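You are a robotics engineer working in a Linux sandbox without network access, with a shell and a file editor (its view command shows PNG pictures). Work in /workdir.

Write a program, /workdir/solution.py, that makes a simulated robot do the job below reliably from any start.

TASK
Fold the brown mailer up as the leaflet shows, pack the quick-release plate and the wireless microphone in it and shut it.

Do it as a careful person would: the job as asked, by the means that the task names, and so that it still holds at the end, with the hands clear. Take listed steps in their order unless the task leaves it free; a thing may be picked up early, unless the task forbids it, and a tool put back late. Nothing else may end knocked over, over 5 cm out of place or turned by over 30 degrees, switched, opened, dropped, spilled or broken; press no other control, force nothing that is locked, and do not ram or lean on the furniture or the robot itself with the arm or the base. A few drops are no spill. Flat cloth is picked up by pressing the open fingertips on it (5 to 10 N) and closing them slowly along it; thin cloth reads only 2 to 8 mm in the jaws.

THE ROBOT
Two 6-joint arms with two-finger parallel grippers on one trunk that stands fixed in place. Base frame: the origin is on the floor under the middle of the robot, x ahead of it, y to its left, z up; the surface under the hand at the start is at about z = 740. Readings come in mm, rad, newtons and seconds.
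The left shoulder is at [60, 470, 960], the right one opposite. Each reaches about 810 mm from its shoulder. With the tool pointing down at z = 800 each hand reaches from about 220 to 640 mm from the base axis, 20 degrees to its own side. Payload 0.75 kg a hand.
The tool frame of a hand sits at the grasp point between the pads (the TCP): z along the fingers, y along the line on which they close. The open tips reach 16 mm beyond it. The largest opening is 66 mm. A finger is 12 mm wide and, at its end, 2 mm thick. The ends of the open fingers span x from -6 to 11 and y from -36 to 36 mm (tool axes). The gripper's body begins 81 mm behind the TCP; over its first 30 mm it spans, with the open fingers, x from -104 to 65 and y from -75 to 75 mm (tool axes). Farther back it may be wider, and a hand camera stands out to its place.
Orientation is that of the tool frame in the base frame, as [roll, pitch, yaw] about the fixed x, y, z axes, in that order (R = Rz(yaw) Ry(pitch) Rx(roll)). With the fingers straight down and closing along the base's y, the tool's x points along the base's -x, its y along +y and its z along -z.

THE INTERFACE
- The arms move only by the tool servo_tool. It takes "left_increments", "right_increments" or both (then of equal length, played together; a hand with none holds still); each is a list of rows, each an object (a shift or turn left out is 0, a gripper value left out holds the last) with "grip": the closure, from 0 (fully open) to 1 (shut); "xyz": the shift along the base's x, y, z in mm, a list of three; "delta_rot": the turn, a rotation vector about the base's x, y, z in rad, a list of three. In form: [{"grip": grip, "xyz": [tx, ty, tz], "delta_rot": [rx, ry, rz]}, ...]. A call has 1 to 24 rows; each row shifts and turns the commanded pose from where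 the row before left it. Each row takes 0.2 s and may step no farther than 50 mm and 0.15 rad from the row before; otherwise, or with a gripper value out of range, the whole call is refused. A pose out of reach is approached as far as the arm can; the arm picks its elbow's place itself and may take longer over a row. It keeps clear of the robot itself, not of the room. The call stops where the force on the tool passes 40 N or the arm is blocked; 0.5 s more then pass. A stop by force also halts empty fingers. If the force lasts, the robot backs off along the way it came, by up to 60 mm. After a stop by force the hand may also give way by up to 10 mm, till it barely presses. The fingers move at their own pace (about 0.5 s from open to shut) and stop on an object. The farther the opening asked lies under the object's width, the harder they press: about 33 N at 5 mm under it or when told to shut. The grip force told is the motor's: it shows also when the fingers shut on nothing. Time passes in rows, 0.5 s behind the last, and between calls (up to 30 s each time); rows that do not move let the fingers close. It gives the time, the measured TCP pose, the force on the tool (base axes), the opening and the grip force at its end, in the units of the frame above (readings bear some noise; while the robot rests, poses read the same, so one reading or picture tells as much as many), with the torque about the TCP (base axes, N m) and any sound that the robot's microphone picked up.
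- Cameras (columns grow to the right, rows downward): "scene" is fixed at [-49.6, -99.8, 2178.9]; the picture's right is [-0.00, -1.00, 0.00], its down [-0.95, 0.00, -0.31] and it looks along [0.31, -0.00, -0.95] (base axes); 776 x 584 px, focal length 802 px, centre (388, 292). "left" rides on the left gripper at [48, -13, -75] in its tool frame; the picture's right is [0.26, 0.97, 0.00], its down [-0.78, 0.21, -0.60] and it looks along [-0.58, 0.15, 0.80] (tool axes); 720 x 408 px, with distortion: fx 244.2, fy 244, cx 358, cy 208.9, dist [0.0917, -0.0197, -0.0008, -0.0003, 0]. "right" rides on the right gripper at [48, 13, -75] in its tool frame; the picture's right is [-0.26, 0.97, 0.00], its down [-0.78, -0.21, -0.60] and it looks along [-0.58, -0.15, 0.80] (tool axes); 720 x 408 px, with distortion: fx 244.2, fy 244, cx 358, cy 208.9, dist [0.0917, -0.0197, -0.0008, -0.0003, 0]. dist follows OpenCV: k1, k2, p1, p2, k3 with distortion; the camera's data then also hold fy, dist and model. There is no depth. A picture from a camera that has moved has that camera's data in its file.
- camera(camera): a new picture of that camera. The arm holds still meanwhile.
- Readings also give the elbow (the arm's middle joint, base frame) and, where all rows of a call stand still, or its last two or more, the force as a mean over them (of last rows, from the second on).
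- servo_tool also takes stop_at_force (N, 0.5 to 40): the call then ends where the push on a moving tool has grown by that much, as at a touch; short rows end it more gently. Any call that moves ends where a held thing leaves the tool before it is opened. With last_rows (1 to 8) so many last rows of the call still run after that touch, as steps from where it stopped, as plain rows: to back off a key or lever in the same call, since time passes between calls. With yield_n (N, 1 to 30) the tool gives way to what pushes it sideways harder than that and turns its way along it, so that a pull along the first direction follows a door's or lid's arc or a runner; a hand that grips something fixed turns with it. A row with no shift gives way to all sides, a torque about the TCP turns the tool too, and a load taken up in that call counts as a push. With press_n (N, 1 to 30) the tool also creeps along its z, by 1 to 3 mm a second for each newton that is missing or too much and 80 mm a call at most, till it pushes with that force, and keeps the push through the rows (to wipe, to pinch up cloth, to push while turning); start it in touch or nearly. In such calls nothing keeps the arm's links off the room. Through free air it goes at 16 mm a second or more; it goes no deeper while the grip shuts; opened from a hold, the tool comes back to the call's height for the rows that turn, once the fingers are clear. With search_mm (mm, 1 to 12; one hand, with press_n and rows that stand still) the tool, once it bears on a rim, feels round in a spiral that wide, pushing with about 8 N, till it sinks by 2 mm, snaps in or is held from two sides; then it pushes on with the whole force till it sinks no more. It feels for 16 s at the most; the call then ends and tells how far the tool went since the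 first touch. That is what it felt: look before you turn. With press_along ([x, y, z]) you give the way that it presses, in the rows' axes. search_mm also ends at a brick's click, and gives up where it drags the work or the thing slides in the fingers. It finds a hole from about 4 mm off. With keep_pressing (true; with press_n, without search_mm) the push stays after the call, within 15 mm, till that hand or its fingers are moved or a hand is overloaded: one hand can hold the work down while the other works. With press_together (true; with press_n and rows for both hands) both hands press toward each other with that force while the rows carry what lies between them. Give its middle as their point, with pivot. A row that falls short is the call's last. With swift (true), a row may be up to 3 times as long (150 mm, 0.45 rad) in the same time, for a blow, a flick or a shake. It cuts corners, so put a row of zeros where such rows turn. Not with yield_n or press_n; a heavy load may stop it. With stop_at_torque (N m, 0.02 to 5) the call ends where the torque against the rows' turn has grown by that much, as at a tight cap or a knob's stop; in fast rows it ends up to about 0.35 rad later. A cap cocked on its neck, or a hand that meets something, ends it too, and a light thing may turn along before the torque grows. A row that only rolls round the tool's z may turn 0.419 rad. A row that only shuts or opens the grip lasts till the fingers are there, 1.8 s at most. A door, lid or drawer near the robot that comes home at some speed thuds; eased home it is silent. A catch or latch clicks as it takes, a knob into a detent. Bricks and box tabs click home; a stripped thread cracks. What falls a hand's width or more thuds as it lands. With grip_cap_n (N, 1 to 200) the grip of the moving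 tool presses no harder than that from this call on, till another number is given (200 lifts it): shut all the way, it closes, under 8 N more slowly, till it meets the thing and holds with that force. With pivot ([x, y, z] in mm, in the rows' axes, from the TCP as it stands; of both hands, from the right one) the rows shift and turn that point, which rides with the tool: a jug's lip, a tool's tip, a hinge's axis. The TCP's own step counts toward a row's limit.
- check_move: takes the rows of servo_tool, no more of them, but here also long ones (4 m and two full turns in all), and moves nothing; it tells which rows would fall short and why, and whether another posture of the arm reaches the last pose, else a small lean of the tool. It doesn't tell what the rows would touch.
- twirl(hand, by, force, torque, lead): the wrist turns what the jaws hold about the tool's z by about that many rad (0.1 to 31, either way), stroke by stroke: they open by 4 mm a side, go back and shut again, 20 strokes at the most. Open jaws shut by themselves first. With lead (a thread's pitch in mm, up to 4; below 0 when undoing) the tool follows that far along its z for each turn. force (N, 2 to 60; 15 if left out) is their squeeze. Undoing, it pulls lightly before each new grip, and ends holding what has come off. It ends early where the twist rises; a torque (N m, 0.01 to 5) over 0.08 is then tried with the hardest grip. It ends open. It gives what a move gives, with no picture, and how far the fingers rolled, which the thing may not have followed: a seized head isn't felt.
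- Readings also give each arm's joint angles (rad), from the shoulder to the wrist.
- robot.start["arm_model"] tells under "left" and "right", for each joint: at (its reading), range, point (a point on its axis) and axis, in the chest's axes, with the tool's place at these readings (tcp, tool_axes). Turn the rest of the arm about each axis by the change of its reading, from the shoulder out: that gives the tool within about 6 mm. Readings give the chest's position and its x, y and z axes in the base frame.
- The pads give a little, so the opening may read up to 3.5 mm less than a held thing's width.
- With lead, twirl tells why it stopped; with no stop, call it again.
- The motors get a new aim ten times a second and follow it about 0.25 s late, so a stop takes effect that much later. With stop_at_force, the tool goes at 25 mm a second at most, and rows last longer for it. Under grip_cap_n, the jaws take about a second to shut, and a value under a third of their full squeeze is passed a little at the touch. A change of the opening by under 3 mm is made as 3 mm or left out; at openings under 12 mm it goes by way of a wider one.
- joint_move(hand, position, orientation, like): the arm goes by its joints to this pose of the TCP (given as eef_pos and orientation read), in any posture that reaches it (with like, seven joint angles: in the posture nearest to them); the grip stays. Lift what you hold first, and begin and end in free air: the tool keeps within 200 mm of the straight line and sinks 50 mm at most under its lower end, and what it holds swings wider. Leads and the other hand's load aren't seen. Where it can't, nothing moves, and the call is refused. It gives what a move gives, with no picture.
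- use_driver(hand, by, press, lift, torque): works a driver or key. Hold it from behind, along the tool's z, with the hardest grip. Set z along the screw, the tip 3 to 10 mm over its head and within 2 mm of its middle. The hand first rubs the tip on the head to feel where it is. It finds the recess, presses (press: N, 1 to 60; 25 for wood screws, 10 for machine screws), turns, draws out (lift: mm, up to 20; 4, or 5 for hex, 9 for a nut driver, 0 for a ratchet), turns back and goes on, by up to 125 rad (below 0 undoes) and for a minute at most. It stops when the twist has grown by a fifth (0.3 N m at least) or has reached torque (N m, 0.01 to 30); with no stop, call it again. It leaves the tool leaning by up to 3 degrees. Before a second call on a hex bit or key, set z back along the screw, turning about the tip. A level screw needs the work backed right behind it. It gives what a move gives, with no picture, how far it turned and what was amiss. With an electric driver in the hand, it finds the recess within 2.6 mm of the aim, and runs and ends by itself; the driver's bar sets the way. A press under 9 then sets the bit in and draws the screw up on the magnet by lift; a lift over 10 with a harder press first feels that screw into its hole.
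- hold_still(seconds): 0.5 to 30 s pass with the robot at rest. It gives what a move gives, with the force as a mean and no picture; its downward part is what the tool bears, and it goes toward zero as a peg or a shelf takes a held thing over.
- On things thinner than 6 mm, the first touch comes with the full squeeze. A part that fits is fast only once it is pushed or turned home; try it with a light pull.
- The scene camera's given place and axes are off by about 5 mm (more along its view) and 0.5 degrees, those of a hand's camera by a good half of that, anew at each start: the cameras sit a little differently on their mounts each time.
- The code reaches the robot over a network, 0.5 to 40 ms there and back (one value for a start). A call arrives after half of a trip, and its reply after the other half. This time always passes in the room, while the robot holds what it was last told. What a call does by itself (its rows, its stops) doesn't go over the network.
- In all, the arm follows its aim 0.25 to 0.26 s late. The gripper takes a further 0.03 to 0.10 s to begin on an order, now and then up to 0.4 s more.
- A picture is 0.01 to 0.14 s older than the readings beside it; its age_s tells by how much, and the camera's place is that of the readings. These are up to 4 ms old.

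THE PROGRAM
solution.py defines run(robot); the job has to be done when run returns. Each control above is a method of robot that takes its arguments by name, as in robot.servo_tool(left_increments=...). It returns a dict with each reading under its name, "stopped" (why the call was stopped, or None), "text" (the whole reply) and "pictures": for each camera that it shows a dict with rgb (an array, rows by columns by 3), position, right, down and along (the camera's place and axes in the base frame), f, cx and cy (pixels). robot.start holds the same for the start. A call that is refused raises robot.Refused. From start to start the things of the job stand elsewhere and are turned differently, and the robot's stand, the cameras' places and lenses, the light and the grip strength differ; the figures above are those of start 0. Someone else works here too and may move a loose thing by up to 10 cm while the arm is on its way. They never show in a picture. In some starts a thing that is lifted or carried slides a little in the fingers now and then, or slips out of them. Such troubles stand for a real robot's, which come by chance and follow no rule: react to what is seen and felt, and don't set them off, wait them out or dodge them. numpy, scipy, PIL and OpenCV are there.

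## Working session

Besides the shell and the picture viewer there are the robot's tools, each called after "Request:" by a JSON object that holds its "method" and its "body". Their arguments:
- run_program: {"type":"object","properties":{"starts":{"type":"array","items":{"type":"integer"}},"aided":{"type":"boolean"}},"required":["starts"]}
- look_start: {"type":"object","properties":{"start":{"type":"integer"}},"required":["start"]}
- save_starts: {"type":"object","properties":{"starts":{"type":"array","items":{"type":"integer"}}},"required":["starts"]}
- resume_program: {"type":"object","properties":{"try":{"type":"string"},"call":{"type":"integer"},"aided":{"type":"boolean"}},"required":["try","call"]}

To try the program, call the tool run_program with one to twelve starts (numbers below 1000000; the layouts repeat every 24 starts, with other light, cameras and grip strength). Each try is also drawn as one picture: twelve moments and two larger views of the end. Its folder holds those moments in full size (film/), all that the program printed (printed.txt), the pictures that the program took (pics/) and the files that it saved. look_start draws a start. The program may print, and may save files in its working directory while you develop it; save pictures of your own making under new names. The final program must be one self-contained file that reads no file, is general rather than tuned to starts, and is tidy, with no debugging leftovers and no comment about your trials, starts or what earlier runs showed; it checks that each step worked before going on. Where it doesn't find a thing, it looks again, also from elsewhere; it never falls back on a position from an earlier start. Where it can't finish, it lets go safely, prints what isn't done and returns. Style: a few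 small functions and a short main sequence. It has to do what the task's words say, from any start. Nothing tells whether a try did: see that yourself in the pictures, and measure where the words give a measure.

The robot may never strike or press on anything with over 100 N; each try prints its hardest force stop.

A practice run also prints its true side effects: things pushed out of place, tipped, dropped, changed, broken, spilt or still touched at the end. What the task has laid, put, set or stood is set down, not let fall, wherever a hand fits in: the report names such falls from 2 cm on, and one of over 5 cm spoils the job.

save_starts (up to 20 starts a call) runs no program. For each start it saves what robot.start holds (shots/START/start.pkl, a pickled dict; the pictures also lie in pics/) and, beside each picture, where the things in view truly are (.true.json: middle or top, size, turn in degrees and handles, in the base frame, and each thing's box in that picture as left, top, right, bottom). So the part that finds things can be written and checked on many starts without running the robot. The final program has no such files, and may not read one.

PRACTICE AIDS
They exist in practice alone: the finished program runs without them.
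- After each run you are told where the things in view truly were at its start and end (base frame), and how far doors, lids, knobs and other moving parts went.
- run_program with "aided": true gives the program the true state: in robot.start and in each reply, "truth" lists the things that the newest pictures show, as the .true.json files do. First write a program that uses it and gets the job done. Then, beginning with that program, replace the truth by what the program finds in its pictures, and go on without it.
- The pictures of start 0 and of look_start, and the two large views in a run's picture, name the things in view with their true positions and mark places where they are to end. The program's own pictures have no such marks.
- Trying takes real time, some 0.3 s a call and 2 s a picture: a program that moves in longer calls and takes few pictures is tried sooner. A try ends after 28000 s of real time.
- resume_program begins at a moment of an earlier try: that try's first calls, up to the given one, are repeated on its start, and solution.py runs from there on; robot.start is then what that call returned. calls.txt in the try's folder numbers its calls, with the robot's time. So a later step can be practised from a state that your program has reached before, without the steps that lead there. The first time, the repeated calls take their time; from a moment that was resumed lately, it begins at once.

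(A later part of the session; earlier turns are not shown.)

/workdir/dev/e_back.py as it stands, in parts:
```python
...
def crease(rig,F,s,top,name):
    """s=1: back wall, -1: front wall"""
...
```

```bash
cd /workdir && sed -n 400,710p src/e_steps.py; cat src/f_main.py
```

```text
    rig.rest(hand)


def roll_first_side(rig, box, hand):
    """Rolls up a side while the other hand holds the floor, and then the ears across the box."""
    helper, fresh = other(hand), not box.folds[hand + " top"]
    if fresh:
        hold_floor(rig, box, helper, 15)
        raise_side(rig, box, hand)
        free_floor(rig, box, helper, 15)
    clamp_ears(rig, box, helper)
    (roll_over if fresh else roll_again)(rig, box, hand)
    seat_tabs(rig, box, hand)
    free_ears(rig, box, helper)
    rig.rest(hand)


def roll_second_side(rig, box, hand):
    """Rolls up a side while the other hand holds the box by the locked one."""
    helper, fresh = other(hand), not box.folds[hand + " top"]
    hold_sides(rig, box, helper)
    rig.move(box.paths(helper, on_rim(14, 0, 10, 0)))
    if fresh:
        raise_side(rig, box, hand)
        box.pose[1] += rig.offset(helper)[1]
    (roll_over if fresh else roll_again)(rig, box, hand)
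    seat_tabs(rig, box, hand)
    free_sides(rig, box, helper)


def lock_side(rig, box, hand):
    """Rolls up one side until it stands, and its tabs have clicked or go no farther however often they are pressed."""
    shapes = [{hand + " outer": outer, hand + " top": top, hand + " inner": inner}
              for outer, top, inner in ((90, 80, 100), (50, 42, 63), (45, 0, 40), (0, 0, 22))]
    shapes[0].update({"front": 89, "back": 88, hand + " front ear": 90, hand + " back ear": 90})
    roll = roll_second_side if box.folds[other(hand) + " top"] else roll_first_side
    rig.heard, stood = "", 0
    for _ in range(6):
        attempt(rig, seat_again if stood else roll, box, hand)
        stands = look(rig, box, {hand + " outer": 90}, shapes[:1] if clicked(rig) else shapes) < 15
        stood = stands * (stood + 1)
        if stood >= (1 if clicked(rig) else 3):
            return
    raise Snag("the side does not lock")


# ---------------------------------------------------------------- the items

def over(z, lean, gap, u=0):
    """A grasp across an item's width, with the hand's camera toward its v."""
    return Aim((u, -4, z), leaning(*lean) @ turn(Z, 180), gap)


def parking_spot(hand):
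    return np.array([400, 430 * SIDE[hand], SIDE[hand] - np.pi / 2])


def draw_near(rig, hand, item):
    """Presses the fingertips on an item and slides it toward the parking spot."""
    def at(v, z, press=0):
        return Aim((0, v, z), leaning(0, 42 + v / 4), 16, 0, -press * (Z - Y * v / 180))
    x, y, _ = item.pose - parking_spot(hand)
    paths = item.paths(hand, at(-80, 80), at(0, 40), at(0, 20), at(0, 20, 8), at(-90, 20, 8), at(-90, 24), at(-90, 80),
                       pose=(*item.pose[:2], np.arctan2(-x, y)))
    rig.enter(paths)
    rig.move(paths, step=8)
    rig.rest(hand)


def grasp_lean(rig, hand, item):
    """Turns the item's frame the way that suits the wrist and returns the least lean, if any, that brings it within reach."""
    def reach(lean):
        pose = item.paths(hand, over(5, lean, JAWS))[hand][0]
        return np.linalg.norm(pose.place - WRIST * pose.axes[:, 2] - rig.arms[hand].points[1])
    easiest = SIDE[hand] * 1.83 - np.pi / 2
    item.pose[2] = easiest + wrap(item.pose[2] - easiest, np.pi)
    leans = [lean for lean in product(range(-15, 16, 3), range(-32, 41, 6)) if reach(lean) < 580]
    return min(leans, key=lambda lean: 3 * abs(lean[0]) + abs(lean[1] - 4), default=None)


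def hemmed_in(box, item):
    """Whether the walls or the lid leave the hand no room over the item."""
    x, y, z = (box.points() - [*item.pose[:2], TABLE + 3]).T
    return np.any(np.hypot(x, y) < np.minimum(1.3 * z, 135))


def confirm(views, item, doubt, least):
    fit(views, item, doubt, doubt / 80)
    if agreement(views[-1], item) < least:
        item.misses.append(item.pose.copy())
        raise Snag(item.name + " is not where it should be")


def peer(rig, hand, item, lean):
    """Looks at an item from both sides and from close by, and leaves the open hand over it."""
    above, close, grasp = item.paths(hand, *(over(z, lean, JAWS) for z in (105, 60, 5)))[hand]
    aside = 45 * unit(np.cross(Z, grasp.place - rig.arms[hand].points[1]))
    spots = [above._replace(place=above.place + aside), above._replace(place=above.place - aside), close]
    rig.enter({hand: spots + [grasp]})
    views = []
    for spot in spots:
        rig.move({hand: [spot]}, step=30)
        views.append(View(rig, hand))
    confirm(views, item, 8, 0.62)


def holds(rig, hand):
    return rig.reply[hand + "_finger_force"] > 4 and 41 < rig.width(hand) < 54


def carry(rig, hand, paths, step):
    rig.move(paths, step)
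    if not holds(rig, hand):
        raise Snag("the item is not in the fingers")


def pick_up(rig, box, hand, item):
    """Takes an item just off the table and turns it, well clear of the box. Returns the lean of the grasp."""
    lean = grasp_lean(rig, hand, item)
    if lean is None or hemmed_in(box, item):
        draw_near(rig, hand, item)
        raise Snag(item.name + " lay where it could not be grasped")
    peer(rig, hand, item, lean)
    rig.move(item.paths(hand, over(45, lean, JAWS), over(5, lean, JAWS)), step=16)
    if rig.offset(hand)[2] > 6:
        raise Snag("a finger has landed on " + item.name)
    carry(rig, hand, item.paths(hand, *(over(z, lean, 33) for z in (5, 5, 5, 19))), 12)
    (x, y, yaw), lean = parking_spot(hand), (0, lean[1])
    for item.pose[:] in ((x, 0.75 * y, item.pose[2]), (x, 0.75 * y, yaw)):
        carry(rig, hand, item.paths(hand, over(19, lean, 33)), 20)
    return lean


def set_down(rig, hand, item, lean):
    item.pose[:] = parking_spot(hand)
    carry(rig, hand, item.paths(hand, *(over(z, lean, 33) for z in (19, 5, 5))), 16)
    rig.move(item.paths(hand, *(over(z, lean, JAWS) for z in (5, 5, 70))))
    rig.rest(hand)


def park(rig, box, hand, item):
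    set_down(rig, hand, item, pick_up(rig, box, hand, item))


def lay_in(rig, box, hand, item):
    """Carries an item over the wall and lets go of it on the floor of the box, on the hand's side."""
    def at(*stages, gap=33):
        return box.paths(hand, *(over(z, lean, gap, u) for u, z in stages))
    if np.linalg.norm((item.pose - parking_spot(hand))[:2]) > 60:
        park(rig, box, hand, item)
    lean = pick_up(rig, box, hand, item)
    try:
        carry(rig, hand, at((240, 19), (190, 95), (34, 95)), 30)
        carry(rig, hand, at((34, 30), (34, 8), (34, 8)), 12)
        if rig.offset(hand)[2] > 8:
            raise Snag(item.name + " catches on the box")
    except Snag:
        if holds(rig, hand):
            carry(rig, hand, at((abs(rig.arms[hand].goal.place[1] - box.pose[1]), 95), (190, 95), (240, 19)), 30)
            set_down(rig, hand, item, lean)
        raise
    rig.move(at((34, 8), (34, 8), (34, 90), gap=rig.width(hand) + 6), step=20)
    item.pose[:] = *placed(box.pose, (-34 * SIDE[hand], 0)), box.pose[2]


def pack(rig, box, hand, item):
    """Lays an item in the box, unless it has slipped into it already, and sees that it lies there."""
    aside, above = over(130, (0, 4), JAWS, 200), over(100, (0, 4), JAWS, 34)
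    if np.all(np.abs((item.pose - box.pose)[:2]) < (55, 85)):
        rig.enter(box.paths(hand, aside, above))
    else:
        square(rig, box, SPOTS["packing"], 4.5, slide_box)
        lay_in(rig, box, hand, item)
    rig.move(box.paths(hand, above, above))
    view = View(rig, hand)
    rig.move(box.paths(hand, aside), step=25)
    rig.rest(hand)
    confirm([view], item, 5, 0.5)


def shift_item(rig, box, action, items, hand):
    """Parks or packs the hand's item. Whenever it gets away, looks for it anywhere but where it was missed twice."""
    item = items[hand]
    for _ in range(8):
        if attempt(rig, action, box, hand, item):
            return
        missed = [a for a, b in combinations(item.misses, 2) if np.linalg.norm((a - b)[:2]) < 30]
        locate(tour(rig, SURVEY), item, [items[other(hand)].pose, *missed])
        if action is pack:
            look(rig, box, {})
    raise Snag(item.name + " keeps getting away")


# ---------------------------------------------------------------- the lid

def upward(angle):
    """The direction along a lid that leans this far forward from upright."""
    return cos(angle) * Z - sin(angle) * Y


def on_lid(box, u, along, forward=0):
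    """A point on the lid, were it tipped forward by so much more, and the lid's lean from upright."""
    back = box.folds["back"]
    lean = back + box.folds["lid"] - 90 + forward
    return np.array([u, 61.5 + 63 * cos(back), 1.5 + 63 * sin(back)]) + along * upward(lean), lean


def bend_flaps(rig, box, hands, pinch, start, angle, rest):
    """Pinches flaps that stand at `start`, bends them to `angle` and lets them go at `rest`."""
    start *= start > 12
    bend = [pinch(a, 0, 4) for a in np.linspace(start, angle, 8)[1:]]
    rig.enter(box.paths(hands, backed(pinch(start, 30), 90), pinch(start), *bend))
    rig.move(box.paths(hands, pinch(start, 30)), step=16)
    rig.pinch(box.paths(hands, pinch(start)))
    rig.move(box.paths(hands, *bend))
    rig.move(box.paths(hands, *map(pinch, np.linspace(angle, rest + 5, 4)[1:]), pinch(rest, 24), backed(pinch(rest, 24), 70)))
    rig.rest(hands)


def fold_tuck(rig, box):
    """Pinches the tuck flap from the side and bends it forward past square."""
    def pinch(angle, gap=0, press=0):
        hinge, lean = on_lid(box, 35, 119.8, press)
        along = upward(lean + angle)
        return Aim(hinge + 22 * along, tool_axes(-cos(62) * along - sin(62) * X, -upward(lean + angle + 90)), gap, 0, -press * Z)
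    bend_flaps(rig, box, "right", pinch, box.folds["tuck"], 112, 54)


def fold_wings(rig, box):
    """Pinches the lid's wings and bends them forward."""
    def pinch(angle, gap=0, _=0):
        hinge, lean = on_lid(box, 87.2, 78)
        along, face = cos(angle) * X + sin(angle) * upward(lean + 90), cos(angle) * upward(lean + 90) - sin(angle) * X
        return Aim(hinge + 14 * along, tool_axes(-along, face), gap)
    hands = [hand for hand in HANDS if box.folds[hand + " wing"] < 33]
    bend_flaps(rig, box, hands, pinch, min(box.folds[hand + " wing"] for hand in HANDS), 88, 45)


def lower_lid(rig, box):
    """Straddles the lid's edges, pushes the wings in and leads them into the box, drawing the box nearer meanwhile."""
    def astride(lid, u, ahead, gap, slant, down=0, fore=0):
        front = upward(lid + 90)
        tip = np.array([87.2 + u, 62, 64.5]) + 85 * upward(lid) + ahead * front
        return Aim(tip, tool_axes(sin(slant) * front - cos(slant) * X, cos(slant) * front + sin(slant) * X), gap, 1, fore * front - down * upward(lid))

    def go(*stages, **pace):
        rig.move(box.paths(HANDS, *(astride(*stage) for stage in stages)), **pace)
    rig.enter(box.paths(HANDS, astride(0, 110, 50, 38, 0), astride(0, -8, 29, 33, 12), astride(60, -7, 28, 33, 22)))
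    go((0, 75, 14, 38, 5), (0, 36, 16, 38, 8), step=20)
    go((0, 24, 22, 38, 8), (0, 12, 28, 36, 10), (0, 0, 30, 35, 10), (0, -8, 29, 33, 12, 3), step=6, squeeze=4)
    go((10, -8, 29, 33, 14, 7, 3), (25, -8, 29, 33, 17, 6, 4), step=6)
    start = box.pose[0]
    for part, stage in ((0.3, (40, -8, 29, 33, 20, 2, 4)), (0.6, (50, -8, 29, 33, 20, 1, 4)), (1, (60, -7, 28, 33, 22, 0, 4))):
        box.pose[0] = blend(start, SHUTTING_X, part)
        go(stage, step=6)
    go((60, 5, 27, 33, 24, 0, 4), step=4)
    go((60, 30, 22, 33, 24), (50, 70, 10, 33, 24))
    rig.rest()
    box.pose[0] -= 10


def lead_tuck(rig, box):
    """With the left hand behind the box, leads the tuck flap in behind the front wall."""
    def stop(off, u=0, push=0):
        return Aim((u, 69 + off, 38 + u / 2), turn(Y, 52) @ tool_axes(-Z, X) @ turn(Y, -20), 36, 0, -push * Y)

    def on_tuck(lid, tuck, push=0, down=0, off=0, along=36):
        tip = np.array([0, 62, 64.5]) + 119.8 * upward(lid) + along * upward(lid + tuck) + (2 + off) * upward(lid + tuck - 90)
        return Aim(tip, turn(X, 40) @ tool_axes(-Z, Y), 42, -1, push * upward(lid + tuck + 90) + down * upward(lid + tuck))

    def both(left, right):
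        return {**box.paths("left", *left), **box.paths("right", *right)}
    lid, tuck = box.folds["lid"], box.folds["tuck"]
    rig.enter(both([stop(25, 130), stop(0)], [on_tuck(lid, tuck, off=50), on_tuck(lid, tuck), on_tuck(60, 112)]))
    rig.move(both([stop(15), stop(0)], [on_tuck(lid, tuck, off=20), on_tuck(lid, tuck, off=8)]), step=16)
    rig.move(both([stop(0, push=push) for push in (0, 0, 1, 2)],
                  [on_tuck(lid, tuck), on_tuck(44, 75, 2), on_tuck(50, 95, 4), on_tuck(56, 112, 5, 1)]), step=5)
    rig.move(both([stop(0, push=2)] * 3, [on_tuck(62, 112, 5, 3), on_tuck(69, 109, 5, 5, along=34), on_tuck(73, 105, 3, 6, along=30)]), step=4)
    rig.move(both([stop(0), stop(25)], [backed(on_tuck(73, 105, along=30), distance) for distance in (12, 60)]), step=8)
    rig.move(both([stop(25, 130)], [on_top(60, off=30)]), step=20)
    rig.rest("left")


def on_top(lid, press=0, off=0):
    return Aim(np.array([0, 62, 66 + off]) + 98 * upward(lid), turn(X, 30) @ tool_axes(-Z, Y), 0, 0, -press * Z)


def press_lid(rig, box):
    """Leads the tuck flap in, unless it is in already, and presses the lid home."""
    if box.folds["lid"] < 65 or box.folds["tuck"] < 80:
        lead_tuck(rig, box)
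    else:
        rig.enter(box.paths("right", on_top(60, off=30), on_top(90)))
    rig.move(box.paths("right", on_top(68), on_top(80, 10), on_top(90, 14), on_top(91, 18)), step=5)
    rig.move(box.paths("right", on_top(90), on_top(90, off=80)), step=10)
    rig.rest("right")


def shut_lid(rig, box):
    """Only the tuck flap inside the box keeps the lid level, so a level lid is a shut one."""
    for _ in range(3):
        attempt(rig, press_lid, box)
        if look(rig, box, {"lid": 91}, ({"tuck": 88}, {"lid": 35, "tuck": 53})) < 5:
            return
    raise Snag("the lid does not stay shut")


# ---------------------------------------------------------------- the job

def steps(items):
    """The job as rows of what is to be done, the function that does it and its further arguments."""
    return [("find the things", survey, items),
            *((f"set {items[hand].name} aside", shift_item, park, items, hand) for hand in HANDS),
            ("lay the blank straight", line_up),
            *((f"raise the {wall} wall", raise_wall, wall) for wall in ("back", "front")),
            *((f"fold in the {hand} ears", fold, partial(fold_ears, hand=hand), {f"{hand} {wall} ear": 85 for wall in WALLS})
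              for hand in ("right", "left")),
            ("lift the inner walls", fold, pry_inner_walls, both_sides("inner", 22)),
            *((f"roll up and lock the {hand} side", lock_side, hand) for hand in ("right", "left")),
            *((f"pack {items[hand].name}", shift_item, pack, items, hand) for hand in HANDS),
            ("fold the tuck flap", fold, fold_tuck, {"tuck": 53}),
            ("fold the lid's wings", fold, fold_wings, both_sides("wing", 42)),
            ("lead the wings into the box", fold, lower_lid, {"lid": 34, **both_sides("wing", 86)}),
            ("shut the lid", shut_lid)]


def run(robot):
    rig, (box, items) = Rig(robot), make_things()
    todo = steps(items)
    try:
        while todo:
            _, step, *arguments = todo[0]
            step(rig, box, *arguments)
            todo.pop(0)
    except (Snag, robot.Refused) as trouble:
        rig.withdraw()
        print(f"Stopped: {trouble}. Not done: {'; '.join(row[0] for row in todo)}.")
    else:
        print("The mailer is folded, packed and shut.")
```

```bash
cd /workdir && cat dev/var_body.py mkcases.py r2.py mk.sh; cat dev/hook.py
```

```text
TRIED=set()
def shot(rig,box,hand,tag,keep=False):
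    if keep: record('roll',[View(rig,hand)],box,hand=hand,tag=tag,gap=rig.width(hand))
    else: rig.robot.camera(camera=hand)
    rig.robot.camera(camera='scene'); T=rig.robot.T; F=true_folds(T); g=lambda n:'%.0f'%F[n] if n in F else '?'; p=true_pose(T) if T else None
    log('   @',tag,hand[0],'/'.join(g(hand+' '+n) for n in('outer','top','inner')),'F',g('front'),g('back'),'e',g(hand+' front ear'),g(hand+' back ear'),'off',rig.offset(hand).round(1).tolist(),'slid',perr(gauged(ST['G'],p),box.pose) if p is not None else '',rig.reply.get(hand+'_ft_force'))
def roll_over(rig, box, hand):
    DV=0 if hand in TRIED else case(rig)[hand=='left']; TRIED.add(hand); log('  variant',hand,DV); arm=rig.arms[hand]; orig=DV=='orig'; DV=0 if orig else DV
    def go(*stages, aim=on_side, **pace):
        rig.move(box.paths(hand, *starmap(aim, stages)), **pace)
    arm.rise+=DV
    go((75, 40, 33), (55, 30, 33), (35, 24, 33), (35, 24, 9), aim=under)
    go((47, 24, 9), (60, 26, 9, 2), (75, 29, 9, 3), (90, 33, 9, 4), aim=under, step=6)
    shot(rig,box,hand,'up',True)
    if orig: go((94, 79, 15, 0, 4, 205), (94, 79, 15, 44, 4, 205), step=6, squeeze=4)
    else:
        go((95, 78, 15, 0, 4, 205), (97, 78, 15, 44, 4, 205), step=6, squeeze=4)
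        shot(rig,box,hand,'open')
        z=78
        for _ in range(2):
            miss=z+rig.offset(hand)[2]-79.5
            if abs(miss)>1: z-=1.3*miss; go((97,z,15,44,4,205)); log('   z',round(z,1),round(z+rig.offset(hand)[2],1))
    shot(rig,box,hand,'set',True)
    go((90, 77, 15, 44, 15, 215), (85, 73, 12, 44, 22, 226), step=2.5)
    shot(rig,box,hand,'push',True)
    go((80, 68, 8, 44, 18, 232), (72, 58, 4, 40, 11, 245), *TURNING_DOWN, step=5)
    shot(rig,box,hand,'down')
    arm.rise-=DV
_close_side=close_side
def close_side(rig,box,hand):
    try: _close_side(rig,box,hand)
    finally: shot(rig,box,hand,'shut')
def unroll(rig, box, hand):
    way = [on_side(u, z, 0, JAWS) for u, z in ((60, 130), (60, 71), (112, 67), (150, 48), (185, 41), (203, 25), (210, 5), (215, 90))]
    rig.enter(box.paths(hand, *way))
    for k in ((1,3),(3,5),(5,7),(7,8)):
        rig.move(box.paths(hand, *way[k[0]:k[1]])); shot(rig,box,hand,'unroll')
    rig.rest(hand)
_raise_side=raise_side
def raise_side(rig,box,hand):
    if box.folds[hand+' top']: unroll(rig,box,hand)
    _raise_side(rig,box,hand); shot(rig,box,hand,'raised')
def roll_first_side(rig, box, hand):
    helper = other(hand)
    hold_floor(rig, box, helper, 15)
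    raise_side(rig, box, hand)
    free_floor(rig, box, helper, 15)
    clamp_ears(rig, box, helper)
    roll_over(rig, box, hand)
    seat_tabs(rig, box, hand)
    free_ears(rig, box, helper)
    rig.rest(hand)
def roll_second_side(rig, box, hand):
    helper = other(hand)
    hold_sides(rig, box, helper)
    rig.move(box.paths(helper, on_rim(14, 0, 10, 0)))
    raise_side(rig, box, hand)
    box.pose[1] += rig.offset(helper)[1]
    roll_over(rig, box, hand)
    seat_tabs(rig, box, hand)
    free_sides(rig, box, helper)
import pickle,sys
def cases(C): return 'CASES='+repr({tuple(pickle.load(open(f'/workdir/shots/{s}/start.pkl','rb'))['left_eef_pos']):c for s,c in C.items()})+'''
def case(rig):
    p=np.array(rig.robot.start['left_eef_pos']); return CASES[min(CASES,key=lambda k:np.linalg.norm(p-k))]
'''
import sys,re,glob
for d in sorted(glob.glob(f'runs/{sys.argv[1]}_start*')):
    L=open(d+'/log.txt').read(); L=L[L.index('# lockR'):]; seen={}
    for part in L.split('  variant ')[1:]:
        h,dv=part.split()[:2]; seen[h]=seen.get(h,0)+1
        if seen[h]>int(sys.argv[2]): continue
        out=[]
        for l in part.split('\n'):
            w=l.split()
            if l.startswith('   @') and w[1] in('up','open','set','push','down','shut'):
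                off=eval(re.search(r'off (\[.*?\])',l)[1]); sl=re.search(r'slid \[(\S+) (\S+)',l)
                out.append(f"{w[1]}:{w[3] if w[1]!='open' else ''}"+(f" z{off[2]:+.0f}" if w[1] in('open','up') else '')+(f" F{w[5]},{w[6]} s{float(sl[2]):.0f}" if w[1]=='push' and sl else ''))
            elif l.startswith('   z'): out.append('z'+w[2])
            elif 'click' in l: out.append('C'*l.count('click'))
            elif 'SNAG' in l: out.append('SNAG')
            elif l.startswith('  look'): break
        print(d.split('start')[1].ljust(3),h[0],dv.ljust(4),' '.join(out))
# usage: mk.sh STOP [CK] [WATCH steps]
(cat src/[a-f]_*.py dev/tru.py $VAR dev/hook.py; echo "FALLBACK=${FB:-True}; STOP='$1'; CK='$2'; WATCH='$3'.split()") > solution.py; python3 -c "import solution"
import pickle,copy,traceback,time
class Spy:
    def __init__(s,robot): s.robot=robot; s.n=0; s.start=robot.start; s.Refused=robot.Refused; s.T={}; s.pic=0; s.t=0
    def __getattr__(s,k):
        def g(**a):
            s.n+=1; r=getattr(s.robot,k)(**a); s.t=r.get('time',s.t)
            if k=='camera': s.T.update({t['name']:t for t in r.get('truth',[])}); s.pic+=1
            else: s.T={}if k=='servo_tool' else s.T
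            if r.get('stopped') or r.get('heard'): log('   !',s.n,(r.get('stopped') or '')[:70],r.get('heard') or '')
            return r
        return g
LOG=open('log.txt','w'); REC=[]; TOUCH=[]; ST=dict(G=np.zeros(3),step='')
def log(*a): print(*a,file=LOG,flush=True)
def state(rig): return dict(errors={h:a.errors.copy() for h,a in rig.arms.items()},rise={h:a.rise for h,a in rig.arms.items()},post=rig.post.errors.copy(),certainty=rig.certainty)
_View=View
class View(_View):
    def __init__(s,rig,camera):
        super().__init__(rig,camera); s.rec=dict(camera=camera,q={h:a.q for h,a in rig.arms.items()},pic=rig.robot.pic)
def record(kind,views,thing,**k):
    REC.append(dict(kind=kind,step=ST['step'],views=[v.rec for v in views],name=thing.name,pose=thing.pose.copy(),folds=dict(thing.folds),T=dict(RIG.robot.T),G=ST['G'].copy(),**state(RIG),**k)); pickle.dump(REC,open('rec.pkl','wb'))
_track=track
def track(views,box,*a,**k):
    record('track',views,box,args=copy.deepcopy(a)); r=_track(views,box,*a,**k); ST['sh']=ST.get('sh','')+' %.2f'%r; return r
_look=look
def look(rig,box,*a):
    try: return _look(rig,box,*a)
    finally: tell(box)
def tell(box):
    r=ST.pop('sh',''); T=RIG.robot.T; p=true_pose(T) if T else None
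    if p is None: log('  look'+r,box.pose.round(2),fstr(box.folds)); return
    F=true_folds(T); g=gauged(ST['G'],p); b=T.get('brown mailer',{})
    log('  look'+r,'at (%.0f %.0f %.1f)'%(*p[:2],np.degrees(p[2])),'tilt%s'%b['tilt'] if b.get('tilt') else '','err',perr(box.pose,g),fstr(F,box.folds))
    if FALLBACK:
        if np.abs([*(box.pose-g)[:2],150*wrap((box.pose-g)[2])]).max()>(4 if ST.get('cal') else 10): box.pose[:]=g; log('   pose from truth')
        for n,v in F.items():
            if abs(box.folds[n]-v)>8: box.folds[n]=v
_calibrate=calibrate
def calibrate(rig,views,blank):
    record('cal',views,blank); t=time.process_time(); r=_calibrate(rig,views,blank); p=true_pose(rig.robot.T) if rig.robot.T else None
    if p is not None: ST['G']=gauge(blank.pose,p)
    ST['cal']=len(views)>15; log('  cal',len(r),'/',len(views),'gauge',perr(ST['G'],NONE),'%.0fs'%(time.process_time()-t)); return r
def item_err(item):
    t=RIG.robot.T.get(item.name[4:].replace('micro','wireless micro'))
    return 'at %s err '%t['centre']+perr(item.pose,gauged(ST['G'],np.r_[t['centre'][:2],np.radians(t['yaw'])]),np.pi) if t else ''
_locate=locate
def locate(views,item,*a):
    record('locate',views,item,args=copy.deepcopy(a)); r=_locate(views,item,*a); log('  locate',item.name[4:9],item_err(item)); item_fallback(item); return r
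def item_fallback(item):
    t=RIG.robot.T.get(item.name[4:].replace('micro','wireless micro'))
    if t and FALLBACK:
        p=gauged(ST['G'],np.r_[t['centre'][:2],np.radians(t['yaw'])])
        if np.linalg.norm((p-item.pose)[:2])>8: item.pose[:2]=p[:2]; item.pose[2]+=wrap(p[2]-item.pose[2],np.pi); log('   item from truth')
_fit=fit
def fit(views,thing,*a):
    if sys._getframe(1).f_code.co_name=='confirm': record(sys._getframe(2).f_code.co_name,views,thing)
    return _fit(views,thing,*a)
_agreement=agreement
def agreement(view,item):
    r=_agreement(view,item); ST.setdefault('ag',[]).append('%.2f'%r); return r
def logged(f):
    def g(rig,*a):
        try: return f(rig,*a)
        finally:
            item=[x for x in a if isinstance(x,Thing)][-1]; ag=ST.pop('ag',[])
            if ag: log('  '+f.__name__,*ag,item_err(item))
    g.__name__=f.__name__; return g
peer=logged(peer); pack=logged(pack)
_attempt=attempt
def attempt(rig,action,*a):
    def g(rig,*a):
        try: return action(rig,*a)
        except Snag as e: log('  SNAG',getattr(action,'__name__','')  ,str(e)[:90]); raise
    return _attempt(rig,g,*a)
_touch=Rig.touch
def touch(s,paths):
    b={h:s.arms[h].rise for h in paths}; _touch(s,paths); TOUCH.append((ST['step'],{h:(s.reading(h),paths[h][-1].place[2]) for h in paths})); pickle.dump(TOUCH,open('touch.pkl','wb')); log('   touch',*['%.1f(%+.1f)'%(s.arms[h].rise,s.arms[h].rise-b[h]) for h in paths])
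Rig.touch=touch
def who(n):
    f=sys._getframe(n)
    return (f.f_back if f.f_code.co_name in('go','carry') else f).f_code.co_name
_move=Rig.move
def move(s,paths,*a,depth=1,**k):
    if depth==1 and 'split' in WATCH and who(2) in WATCH:
        for poses in zip(*paths.values()): move(s,{h:[p] for h,p in zip(paths,poses)},*a,depth=2,**k)
        return
    try: return _move(s,paths,*a,**k)
    finally:
        w=who(depth+1)
        if w not in('enter','rest','touch','peer'):
            extra=''
            if ST['step'] in WATCH or w in WATCH:
                r=s.robot.camera(camera='scene'); T=s.robot.T; b=T.get('brown mailer',{}); extra=f"{b.get('centre')} {b.get('yaw')} {b.get('tilt') or ''} "+fstr(true_folds(T))
            log('    .',s.robot.n,w,*[f"{h[0]}{np.round(s.offset(h)).astype(int).tolist()}{'w%.1f'%s.width(h) if abs(s.width(h)-s.arms[h].goal.gap)>1 or w=='pinch' else ''}".replace(' ','') for h in paths],extra)
import sys
Rig.move=move
def run(robot):
    global RIG
    box,items=make_things(); spy=Spy(robot); first=0
    if CK:
        def gap(c):
            n=pickle.load(open('/workdir/runs/'+c,'rb'))['n']; L=[l.split() for l in open('/workdir/runs/'+c.split('/')[0]+'/log.txt') if l[0] in '#E']
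            return min(abs(float(l[-1])-robot.start['time']) for l in L if int(l[-3])==n)
        ck=min(CK.split(','),key=gap); log('from',ck,gap(ck)); D=pickle.load(open('/workdir/runs/'+ck,'rb')); spy.start=D['start']; RIG=rig=Rig(spy); rig.reply=robot.start; spy.n=D['n']; ST.update(D['ST']); first=D['i']+1; rig.certainty=D['certainty']; rig.post.errors=D['post']
        for h,a in rig.arms.items(): a.__dict__.update(D['arms'][h]); a.goal=Pose(*a.goal)
        for t,(p,f) in zip([box,*items.values()],D['things']): t.pose[:]=p; t.folds.update(f)
    else: RIG=rig=Rig(spy)
    start=dict(spy.start,pictures={c:dict(p,rgb=None) for c,p in spy.start['pictures'].items()}); pickle.dump(start,open('start.pkl','wb'))
    for i,(name,(_,step,*args)) in enumerate(zip('survey parkL parkR line back front earsR earsL inner lockR lockL packL packR tuck wings lower shut'.split(),steps(items))):
        if i<first: continue
        ST['step']=name; log('#',name,'call',spy.n,'t',spy.t)
        try: step(rig,box,*args)
        except Exception as e: log('FAIL',name,traceback.format_exc() if not isinstance(e,Snag) else e); print('FAIL',name,str(e)[:80]); rig.withdraw(); spy.camera(camera='scene'); log(fstr(true_folds(spy.T))); return
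        pickle.dump(dict(start=start,n=spy.n,i=i,ST=ST,certainty=rig.certainty,post=rig.post.errors,arms={h:dict(a.__dict__,goal=tuple(a.goal)) for h,a in rig.arms.items()},things=[(t.pose,t.folds) for t in [box,*items.values()]]),open(name+'.pkl','wb'))
        if name in STOP.split(): break
    log('END call',spy.n,'t',spy.t)
```

```bash
cd /workdir
python3 r2.py 083 1; for r in 072 074 075 076 078 079 080 083; do for d in runs/${r}_start*; do echo -n "$(basename $d) "; awk '/^# inner/{f=1} /^# lockR/{f=0} f' $d/log.txt | grep -E "look" | tail -1 | grep -oE "at \(.*\)|err \[[^]]*\]|[lr]i[0-9]+(\([0-9]+\))?" | tr '\n' ' '; echo; done; done
```

```text
135 r 0    up:90/4/22 z-1 open: z+2 set:90/8/26 push:91/48/42 F?,87 s3 down:89/91/65 shut:90/70/110 shut:90/79/101 CC
135 l 9    up:86/4/36 z-0 open: z+0 z78.3 z78.8 set:86/4/37 push:90/14/66 F87,88 s1 down:90/9/140 shut:90/57/122 shut:90/58/122
154 r 9    up:90/2/21 z-2 open: z-2 z78.9 set:90/3/24 push:90/32/47 F?,88 s1 down:89/91/62 shut:90/75/106 CC
154 l -3   up:90/5/31 z-1 open: z+5 z80.3 set:90/10/51 push:90/33/68 F88,89 s1 down:89/29/126 shut:90/58/122 shut:90/59/121
184 r orig up:90/5/27 z-2 set:90/11/38 push:90/45/49 F?,91 s-0 down:90/99/54 shut:90/69/111 CC
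184 l 0    up:90/7/28 z-4 open: z+2 set:90/8/29 push:90/46/49 F88,90 s-1 down:90/99/54 shut:90/70/110 CC
186 r orig up:90/2/22 z-0 set:90/9/33 push:90/47/44 F?,88 s2 down:89/91/62 shut:90/69/111 shut:90/71/109 CC
186 l orig up:90/2/30 z-3 set:88/7/45 push:90/24/71 F88,89 s-0 down:90/19/134 shut:90/59/120 shut:90/58/121
194 r 9    up:89/1/24 z-2 open: z-1 z78.9 set:87/3/27 push:90/25/53 F91,? s0 down:89/98/54 shut:90/72/108 shut:90/79/101 CC
194 l 3    up:90/1/24 z-2 open: z+2 set:90/4/28 push:90/40/49 F90,90 s-0 down:89/98/54 shut:90/70/110 CC
195 r 9    up:89/2/25 z-2 open: z+1 set:89/4/31 push:90/23/58 F?,88 s-1 down:89/93/61 shut:90/70/110 CC
195 l 0    up:90/5/24 z-2 open: z+3 z79.4 set:90/11/33 push:90/57/43 F88,89 s-1 down:89/98/56 shut:90/71/109 CC
196 r 3    up:90/2/24 z-3 open: z+2 set:90/5/31 push:90/41/50 F89,89 s-0 down:89/98/57 shut:90/69/111 CC
196 l 9    up:87/2/24 z-3 open: z+1 set:87/4/29 push:90/24/52 F89,89 s-1 down:89/98/54 shut:90/72/108 CC
197 r -5   up:90/7/25 z-1 open: z+6 z81.3 z80.5 set:90/19/43 push:90/55/45 F88,89 s2 down:89/98/57 shut:90/71/109 CC shut:90/80/100
197 l 5    up:90/4/26 z-3 open: z+1 set:90/4/29 push:90/36/51 F88,89 s-0 down:89/98/53 shut:90/69/111 CC
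198 r 5    up:90/2/24 z-1 open: z+1 set:90/5/30 push:90/33/51 F?,89 s1 down:89/98/56 shut:90/69/111 CC shut:90/80/100
198 l -5   up:90/7/25 z-2 open: z+6 z81.7 z79.7 set:90/19/48 push:90/53/50 F89,89 s-0 down:89/98/58 shut:90/72/108 CC shut:90/80/101
199 r 0    up:90/5/26 z-2 open: z+4 z80.0 set:90/8/34 push:90/43/48 F88,90 s0 down:89/98/54 shut:90/72/108 CC
199 l 3    up:90/4/26 z-2 open: z+2 set:90/6/33 push:90/37/51 F88,89 s1 down:89/98/53 shut:90/70/110 shut:90/78/102 CC
200 r 3    up:90/1/23 z-1 open: z+2 set:90/6/31 push:90/42/45 F?,90 s-0 down:90/98/55 shut:90/70/110 CC shut:90/82/99
200 l 0    up:90/3/24 z-2 open: z+2 set:90/8/30 push:90/47/44 F88,90 s-1 down:89/98/55 shut:90/71/109 CC shut:90/81/100
91  r -3   up:91/8/27 z-2 open: z+4 z80.3 set:90/11/39 push:90/55/48 F86,87 s4 down:89/98/57 shut:90/70/110 CC
91  l 9    up:90/2/23 z-0 open: z+0 z78.6 set:90/4/28 push:90/21/55 F87,87 s2 down:89/31/120 shut:90/58/122 shut:90/58/121
072_start49 at (388 1 -89.1)  err [0.6 1.0 0.1] F65 T-0(6) li22 ri24 
072_start51 at (404 -10 -91.3)  err [0.1 0.3 -0.1] F66 B59 T-0(6) li22 ri24 
072_start55 at (390 3 -91.4) err [1.1 0.2 0.0] li22 ri23 
072_start56 at (402 -4 -91.6) err [0.9 0.0 -0.0] li21 ri24 
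072_start57 at (392 -1 -90.2) err [0.7 -0.1 -0.0] li23 ri22 
072_start58 at (397 -2 -88.6)  err [0.8 -0.6 -0.1] F66 T0(4) li22 ri23 
072_start60 at (401 7 -90.0)  err [0.4 -0.4 -0.1] F66 T-0(6) lfe86 lbe83 lo1 lt1 li23(28) ri22 
072_start61 at (378 3 -91.3)  err [0.2 -0.0 0.1] F66 lfe86 lbe83 lw1 lt1 li22 rfe87 rbe83 ro1 rt1 ri25(33) 
072_start62 at (395 -1 -89.2) err [0.4 -0.3 -0.0] li23 ri22 
072_start63 at (397 7 -91.7)  err [1.2 0.1 -0.1] F66 T0(6) lfe86 lbe84 lt1 li22(27) rfe87 rbe84 rw1(4) rt1 ri22(27) 
072_start64 at (398 3 -89.7) err [0.8 0.0 -0.1] li23 ri24 
072_start68 at (395 -6 -87.8)  err [0.9 -0.8 0.1] F66 B58 lfe86 lbe82 lw1 lo1 lt1 li24(29) ri22 
074_start51 at (405 -8 -90.5)  err [0.3 0.7 -0.1] F65 B61 T-0(5) lfe87 lbe84 lw1 lt1 li23(28) ri23 
074_start61 at (394 4 -90.0)  err [0.5 -0.1 0.0] F66 lfe87 lbe83 lw1 lt1 li23 rfe87 rbe83 rt1 ri24(29) 
074_start76 at (396 -4 -92.4) err [0.9 -0.4 -0.0] li22 ri24 
074_start77 at (394 8 -91.3)  err [0.5 0.5 0.1] F66 lfe86 lbe84 lt1 li23(27) ri22 
074_start89 at (404 5 -92.7) err [0.4 -0.4 0.0] li22 ri23 
074_start93 at (399 6 -91.6)  err [0.2 0.2 -0.1] F66 T-0(-4) li24 ri22 
075_start100 at (394 0 -91.4)  err [0.8 0.1 -0.1] F67 lfe86 lbe83 lt1 li24 rfe86 rbe84 rt1 ri21(26) 
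075_start101 at (393 3 -91.2) err [1.5 0.6 -0.0] li22 ri21 
075_start103 at (389 4 -90.0)  err [0.8 0.2 -0.1] F66 T-0(-4) lfe86 lbe83 lw1 lt1 li22 rfe86 rbe82 ro1 rt1 ri22(18) 
075_start112 at (395 1 -88.5) err [1.4 -0.7 -0.2] li24 ri22 
075_start113 
075_start58 at (394 -4 -88.9)  err [0.5 0.1 -0.1] F66 B60 lfe86 lbe85 lt1 li22 rfe86 rbe84 rt1 ri23(19) 
075_start68 at (399 -1 -88.5)  err [0.8 -0.7 0.1] F66 T1(5) lfe86 lbe82 lw1 lo1 lt1 li23(30) ri21 
075_start90 at (392 4 -90.7)  err [0.2 0.4 -0.1] F66 lfe86 lbe84 lt1 li23(18) ri22 
075_start91 at (402 1 -88.4) err [0.9 0.6 0.0] li24 ri22 
075_start93 at (399 7 -89.7) err [-0.0 0.3 0.0] li22 ri22 
075_start94 at (394 4 -91.5) err [0.0 0.1 -0.1] li23 ri22 
075_start95 at (396 -7 -89.1)  err [1.1 0.0 0.0] F65 B58 T0(8) li21 ri23 
076_start113 at (397 -7 -90.8)  err [0.2 0.3 0.2] F65 B58 lfe87 lbe83 lt1 li22(18) ri22 
076_start122 at (389 2 -88.6)  err [1.4 -0.5 -0.0] F65 lfe86 lbe84 lt1 li23 rfe86 rbe83 rt1 ri23(29) 
076_start127 at (388 -1 -88.8)  err [1.5 0.4 -0.0] F66 T-0(7) lfe86 lbe84 lt1 li19(24) ri25 
076_start135 at (402 4 -91.1)  err [0.4 -0.4 -0.0] F66 T0(7) lfe86 lbe83 lw0(4) lo1 lt1 li24(18) ri21 
076_start140 at (393 -7 -90.2)  err [0.7 -0.2 -0.0] F65 B59 lfe87 lbe83 lo0(5) lt1 li22(15) ri22 
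076_start141 at (397 -1 -89.3)  err [1.2 -0.4 -0.0] F66 lfe86 lbe85 lt1 li23(28) ri21 
076_start91 at (396 2 -89.1) err [1.2 -0.4 -0.1] li25 ri21 
076_start94 at (394 3 -89.5) err [0.4 0.1 -0.1] li23 ri23 
078_start115 at (399 1 -88.2)  err [0.6 0.1 0.1] F66 lfe86 lbe84 lt1 li22 rfe86 rbe83 ro1 rt1 ri23(28) 
078_start135 at (400 4 -90.3)  err [0.8 -1.0 -0.1] F66 lfe86 lbe83 lo1(4) lt1 li25(19) ri18 
078_start139 at (402 -1 -88.4) err [0.5 -0.7 -0.2] li24 ri22 
078_start146 at (392 1 -90.4) err [1.1 -0.2 -0.1] li22 ri22 
078_start152 at (401 -4 -91.9) err [0.8 0.8 -0.0] li22 ri22 
078_start154 at (395 -2 -90.2) err [0.7 0.3 0.0] li23 ri23 
078_start159 at (399 4 -90.5)  err [0.6 0.6 -0.0] F66 lfe87 lbe84 lo1 lt1 li23(19) ri21 
078_start91 at (398 8 -91.7) err [1.6 -0.1 -0.0] li26 ri19 
079_start135 at (399 6 -89.8)  err [0.5 -0.4 -0.0] F66 L-1 T0(5) lfe87 lbe84 lo1 lt1 li22(17) ri23 
079_start154 at (393 -3 -88.7)  err [0.6 0.3 0.0] F65 B59 lfe86 lbe84 lo1 lt1 li24 rfe87 rbe84 rw1 rt1 ri22(28) 
079_start160 at (398 6 -88.5) err [0.5 1.2 -0.0] li24 ri24 
079_start161 at (395 -5 -88.3)  err [0.8 -0.6 -0.1] F65 B58 T-0(4) lfe86 lbe84 lw1 lt1 li22 rfe87 rbe82 rw0(4) ri23 
079_start162 at (396 5 -91.6)  err [1.1 0.1 -0.1] F66 lfe87 lbe83 lo1 lt1 li25 rfe87 rbe83 rw1 rt1 ri17(14) 
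079_start164 at (399 -1 -89.9)  err [0.3 -0.3 -0.1] F65 lfe87 lbe83 lo0(4) lt1 li22(15) rfe87 rbe83 rt1 ri24(20) 
079_start165 at (406 -0 -89.1)  err [0.8 -0.2 -0.1] F66 lfe87 lbe84 lt1 li22(27) ri24 
079_start166 at (398 -3 -90.3)  err [0.5 -0.2 0.1] F65 B58 lfe87 lbe83 lt1 li21(27) ri23 
079_start167 at (395 -1 -90.9) err [0.4 0.1 -0.0] li24 ri24 
079_start168 at (394 -2 -88.5) err [1.1 0.0 0.0] li20 ri24 
079_start169 at (391 1 -89.3)  err [-0.0 0.0 0.0] F65 lfe86 lbe84 lw1 lt1 li22(19) ri23 
079_start91 at (402 -1 -86.4) err [1.3 0.1 0.1] li21 ri24 
080_start170 at (389 0 -89.5) err [1.6 0.2 0.0] li22 ri22 
080_start171 at (401 -2 -90.3)  err [1.0 0.3 -0.0] F66 lfe86 lbe84 lt1 li22(18) ri23 
080_start172 at (396 3 -91.1)  err [0.7 -0.3 -0.1] F65 lfe87 lbe82 lt1 li24(29) ri22 
080_start173 at (392 -4 -87.6) err [0.8 0.1 0.1] li23 ri21 
080_start174 at (396 2 -91.9) err [0.4 -0.1 -0.0] li23 ri22 
080_start175 at (395 0 -87.9) err [0.9 -0.5 0.0] li21 ri24 
080_start176 at (402 -0 -90.3) err [0.2 -0.2 -0.0] li22 ri23 
080_start177 at (391 -0 -88.9) err [1.1 -0.1 -0.2] li23 ri21 
080_start178 at (394 -6 -89.1)  err [0.3 -0.3 -0.2] F65 B59 T0 lfe88 lbe84 lt1 li23(27) ri23 
080_start179 at (394 -3 -88.8)  err [-0.2 0.2 -0.1] F66 T-0(7) lfe86 lbe85 lw0(5) lo1 lt1 li23(27) ri21 
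080_start180 at (397 8 -91.4)  err [0.9 -1.0 -0.2] F66 T-0(4) lfe86 lbe83 lt1 li23(30) ri20 
080_start181 at (387 -2 -92.6) err [1.2 0.0 0.1] li24 ri21 
083_start135 at (397 6 -93.1)  err [0.3 -0.7 -0.0] F66 T0 lfe87 lbe82 lo1 lt1 li29(23) ri14 
083_start154 at (400 4 -91.7) err [0.7 -0.4 0.1] li26 ri18 
083_start184 at (395 -2 -89.8)  err [0.6 0.4 -0.1] F65 T0(24) li23 ri22 
083_start186 at (393 11 -93.0) err [0.4 0.2 0.1] li28 ri16 
083_start194 at (387 -3 -88.3) err [1.3 -0.6 0.1] li23 ri23 
083_start195 at (404 -7 -89.7) err [1.0 0.8 -0.0] li21 ri24 
083_start196 at (394 2 -90.0)  err [1.0 -0.7 -0.0] F66 lfe87 lbe83 lt1 li22(18) ri23 
083_start197 at (394 -1 -91.0) err [0.2 0.2 -0.0] li23 ri22 
083_start198 at (394 -1 -92.2) err [0.5 -0.3 -0.1] li23 ri22 
083_start199 at (382 -5 -91.4) err [0.7 0.3 0.0] li23 ri23 
083_start200 at (401 -6 -91.4) err [0.7 0.7 -0.1] li22 ri21 
083_start91 at (401 5 -86.7) err [0.8 -0.5 0.2] li22 ri23 
```

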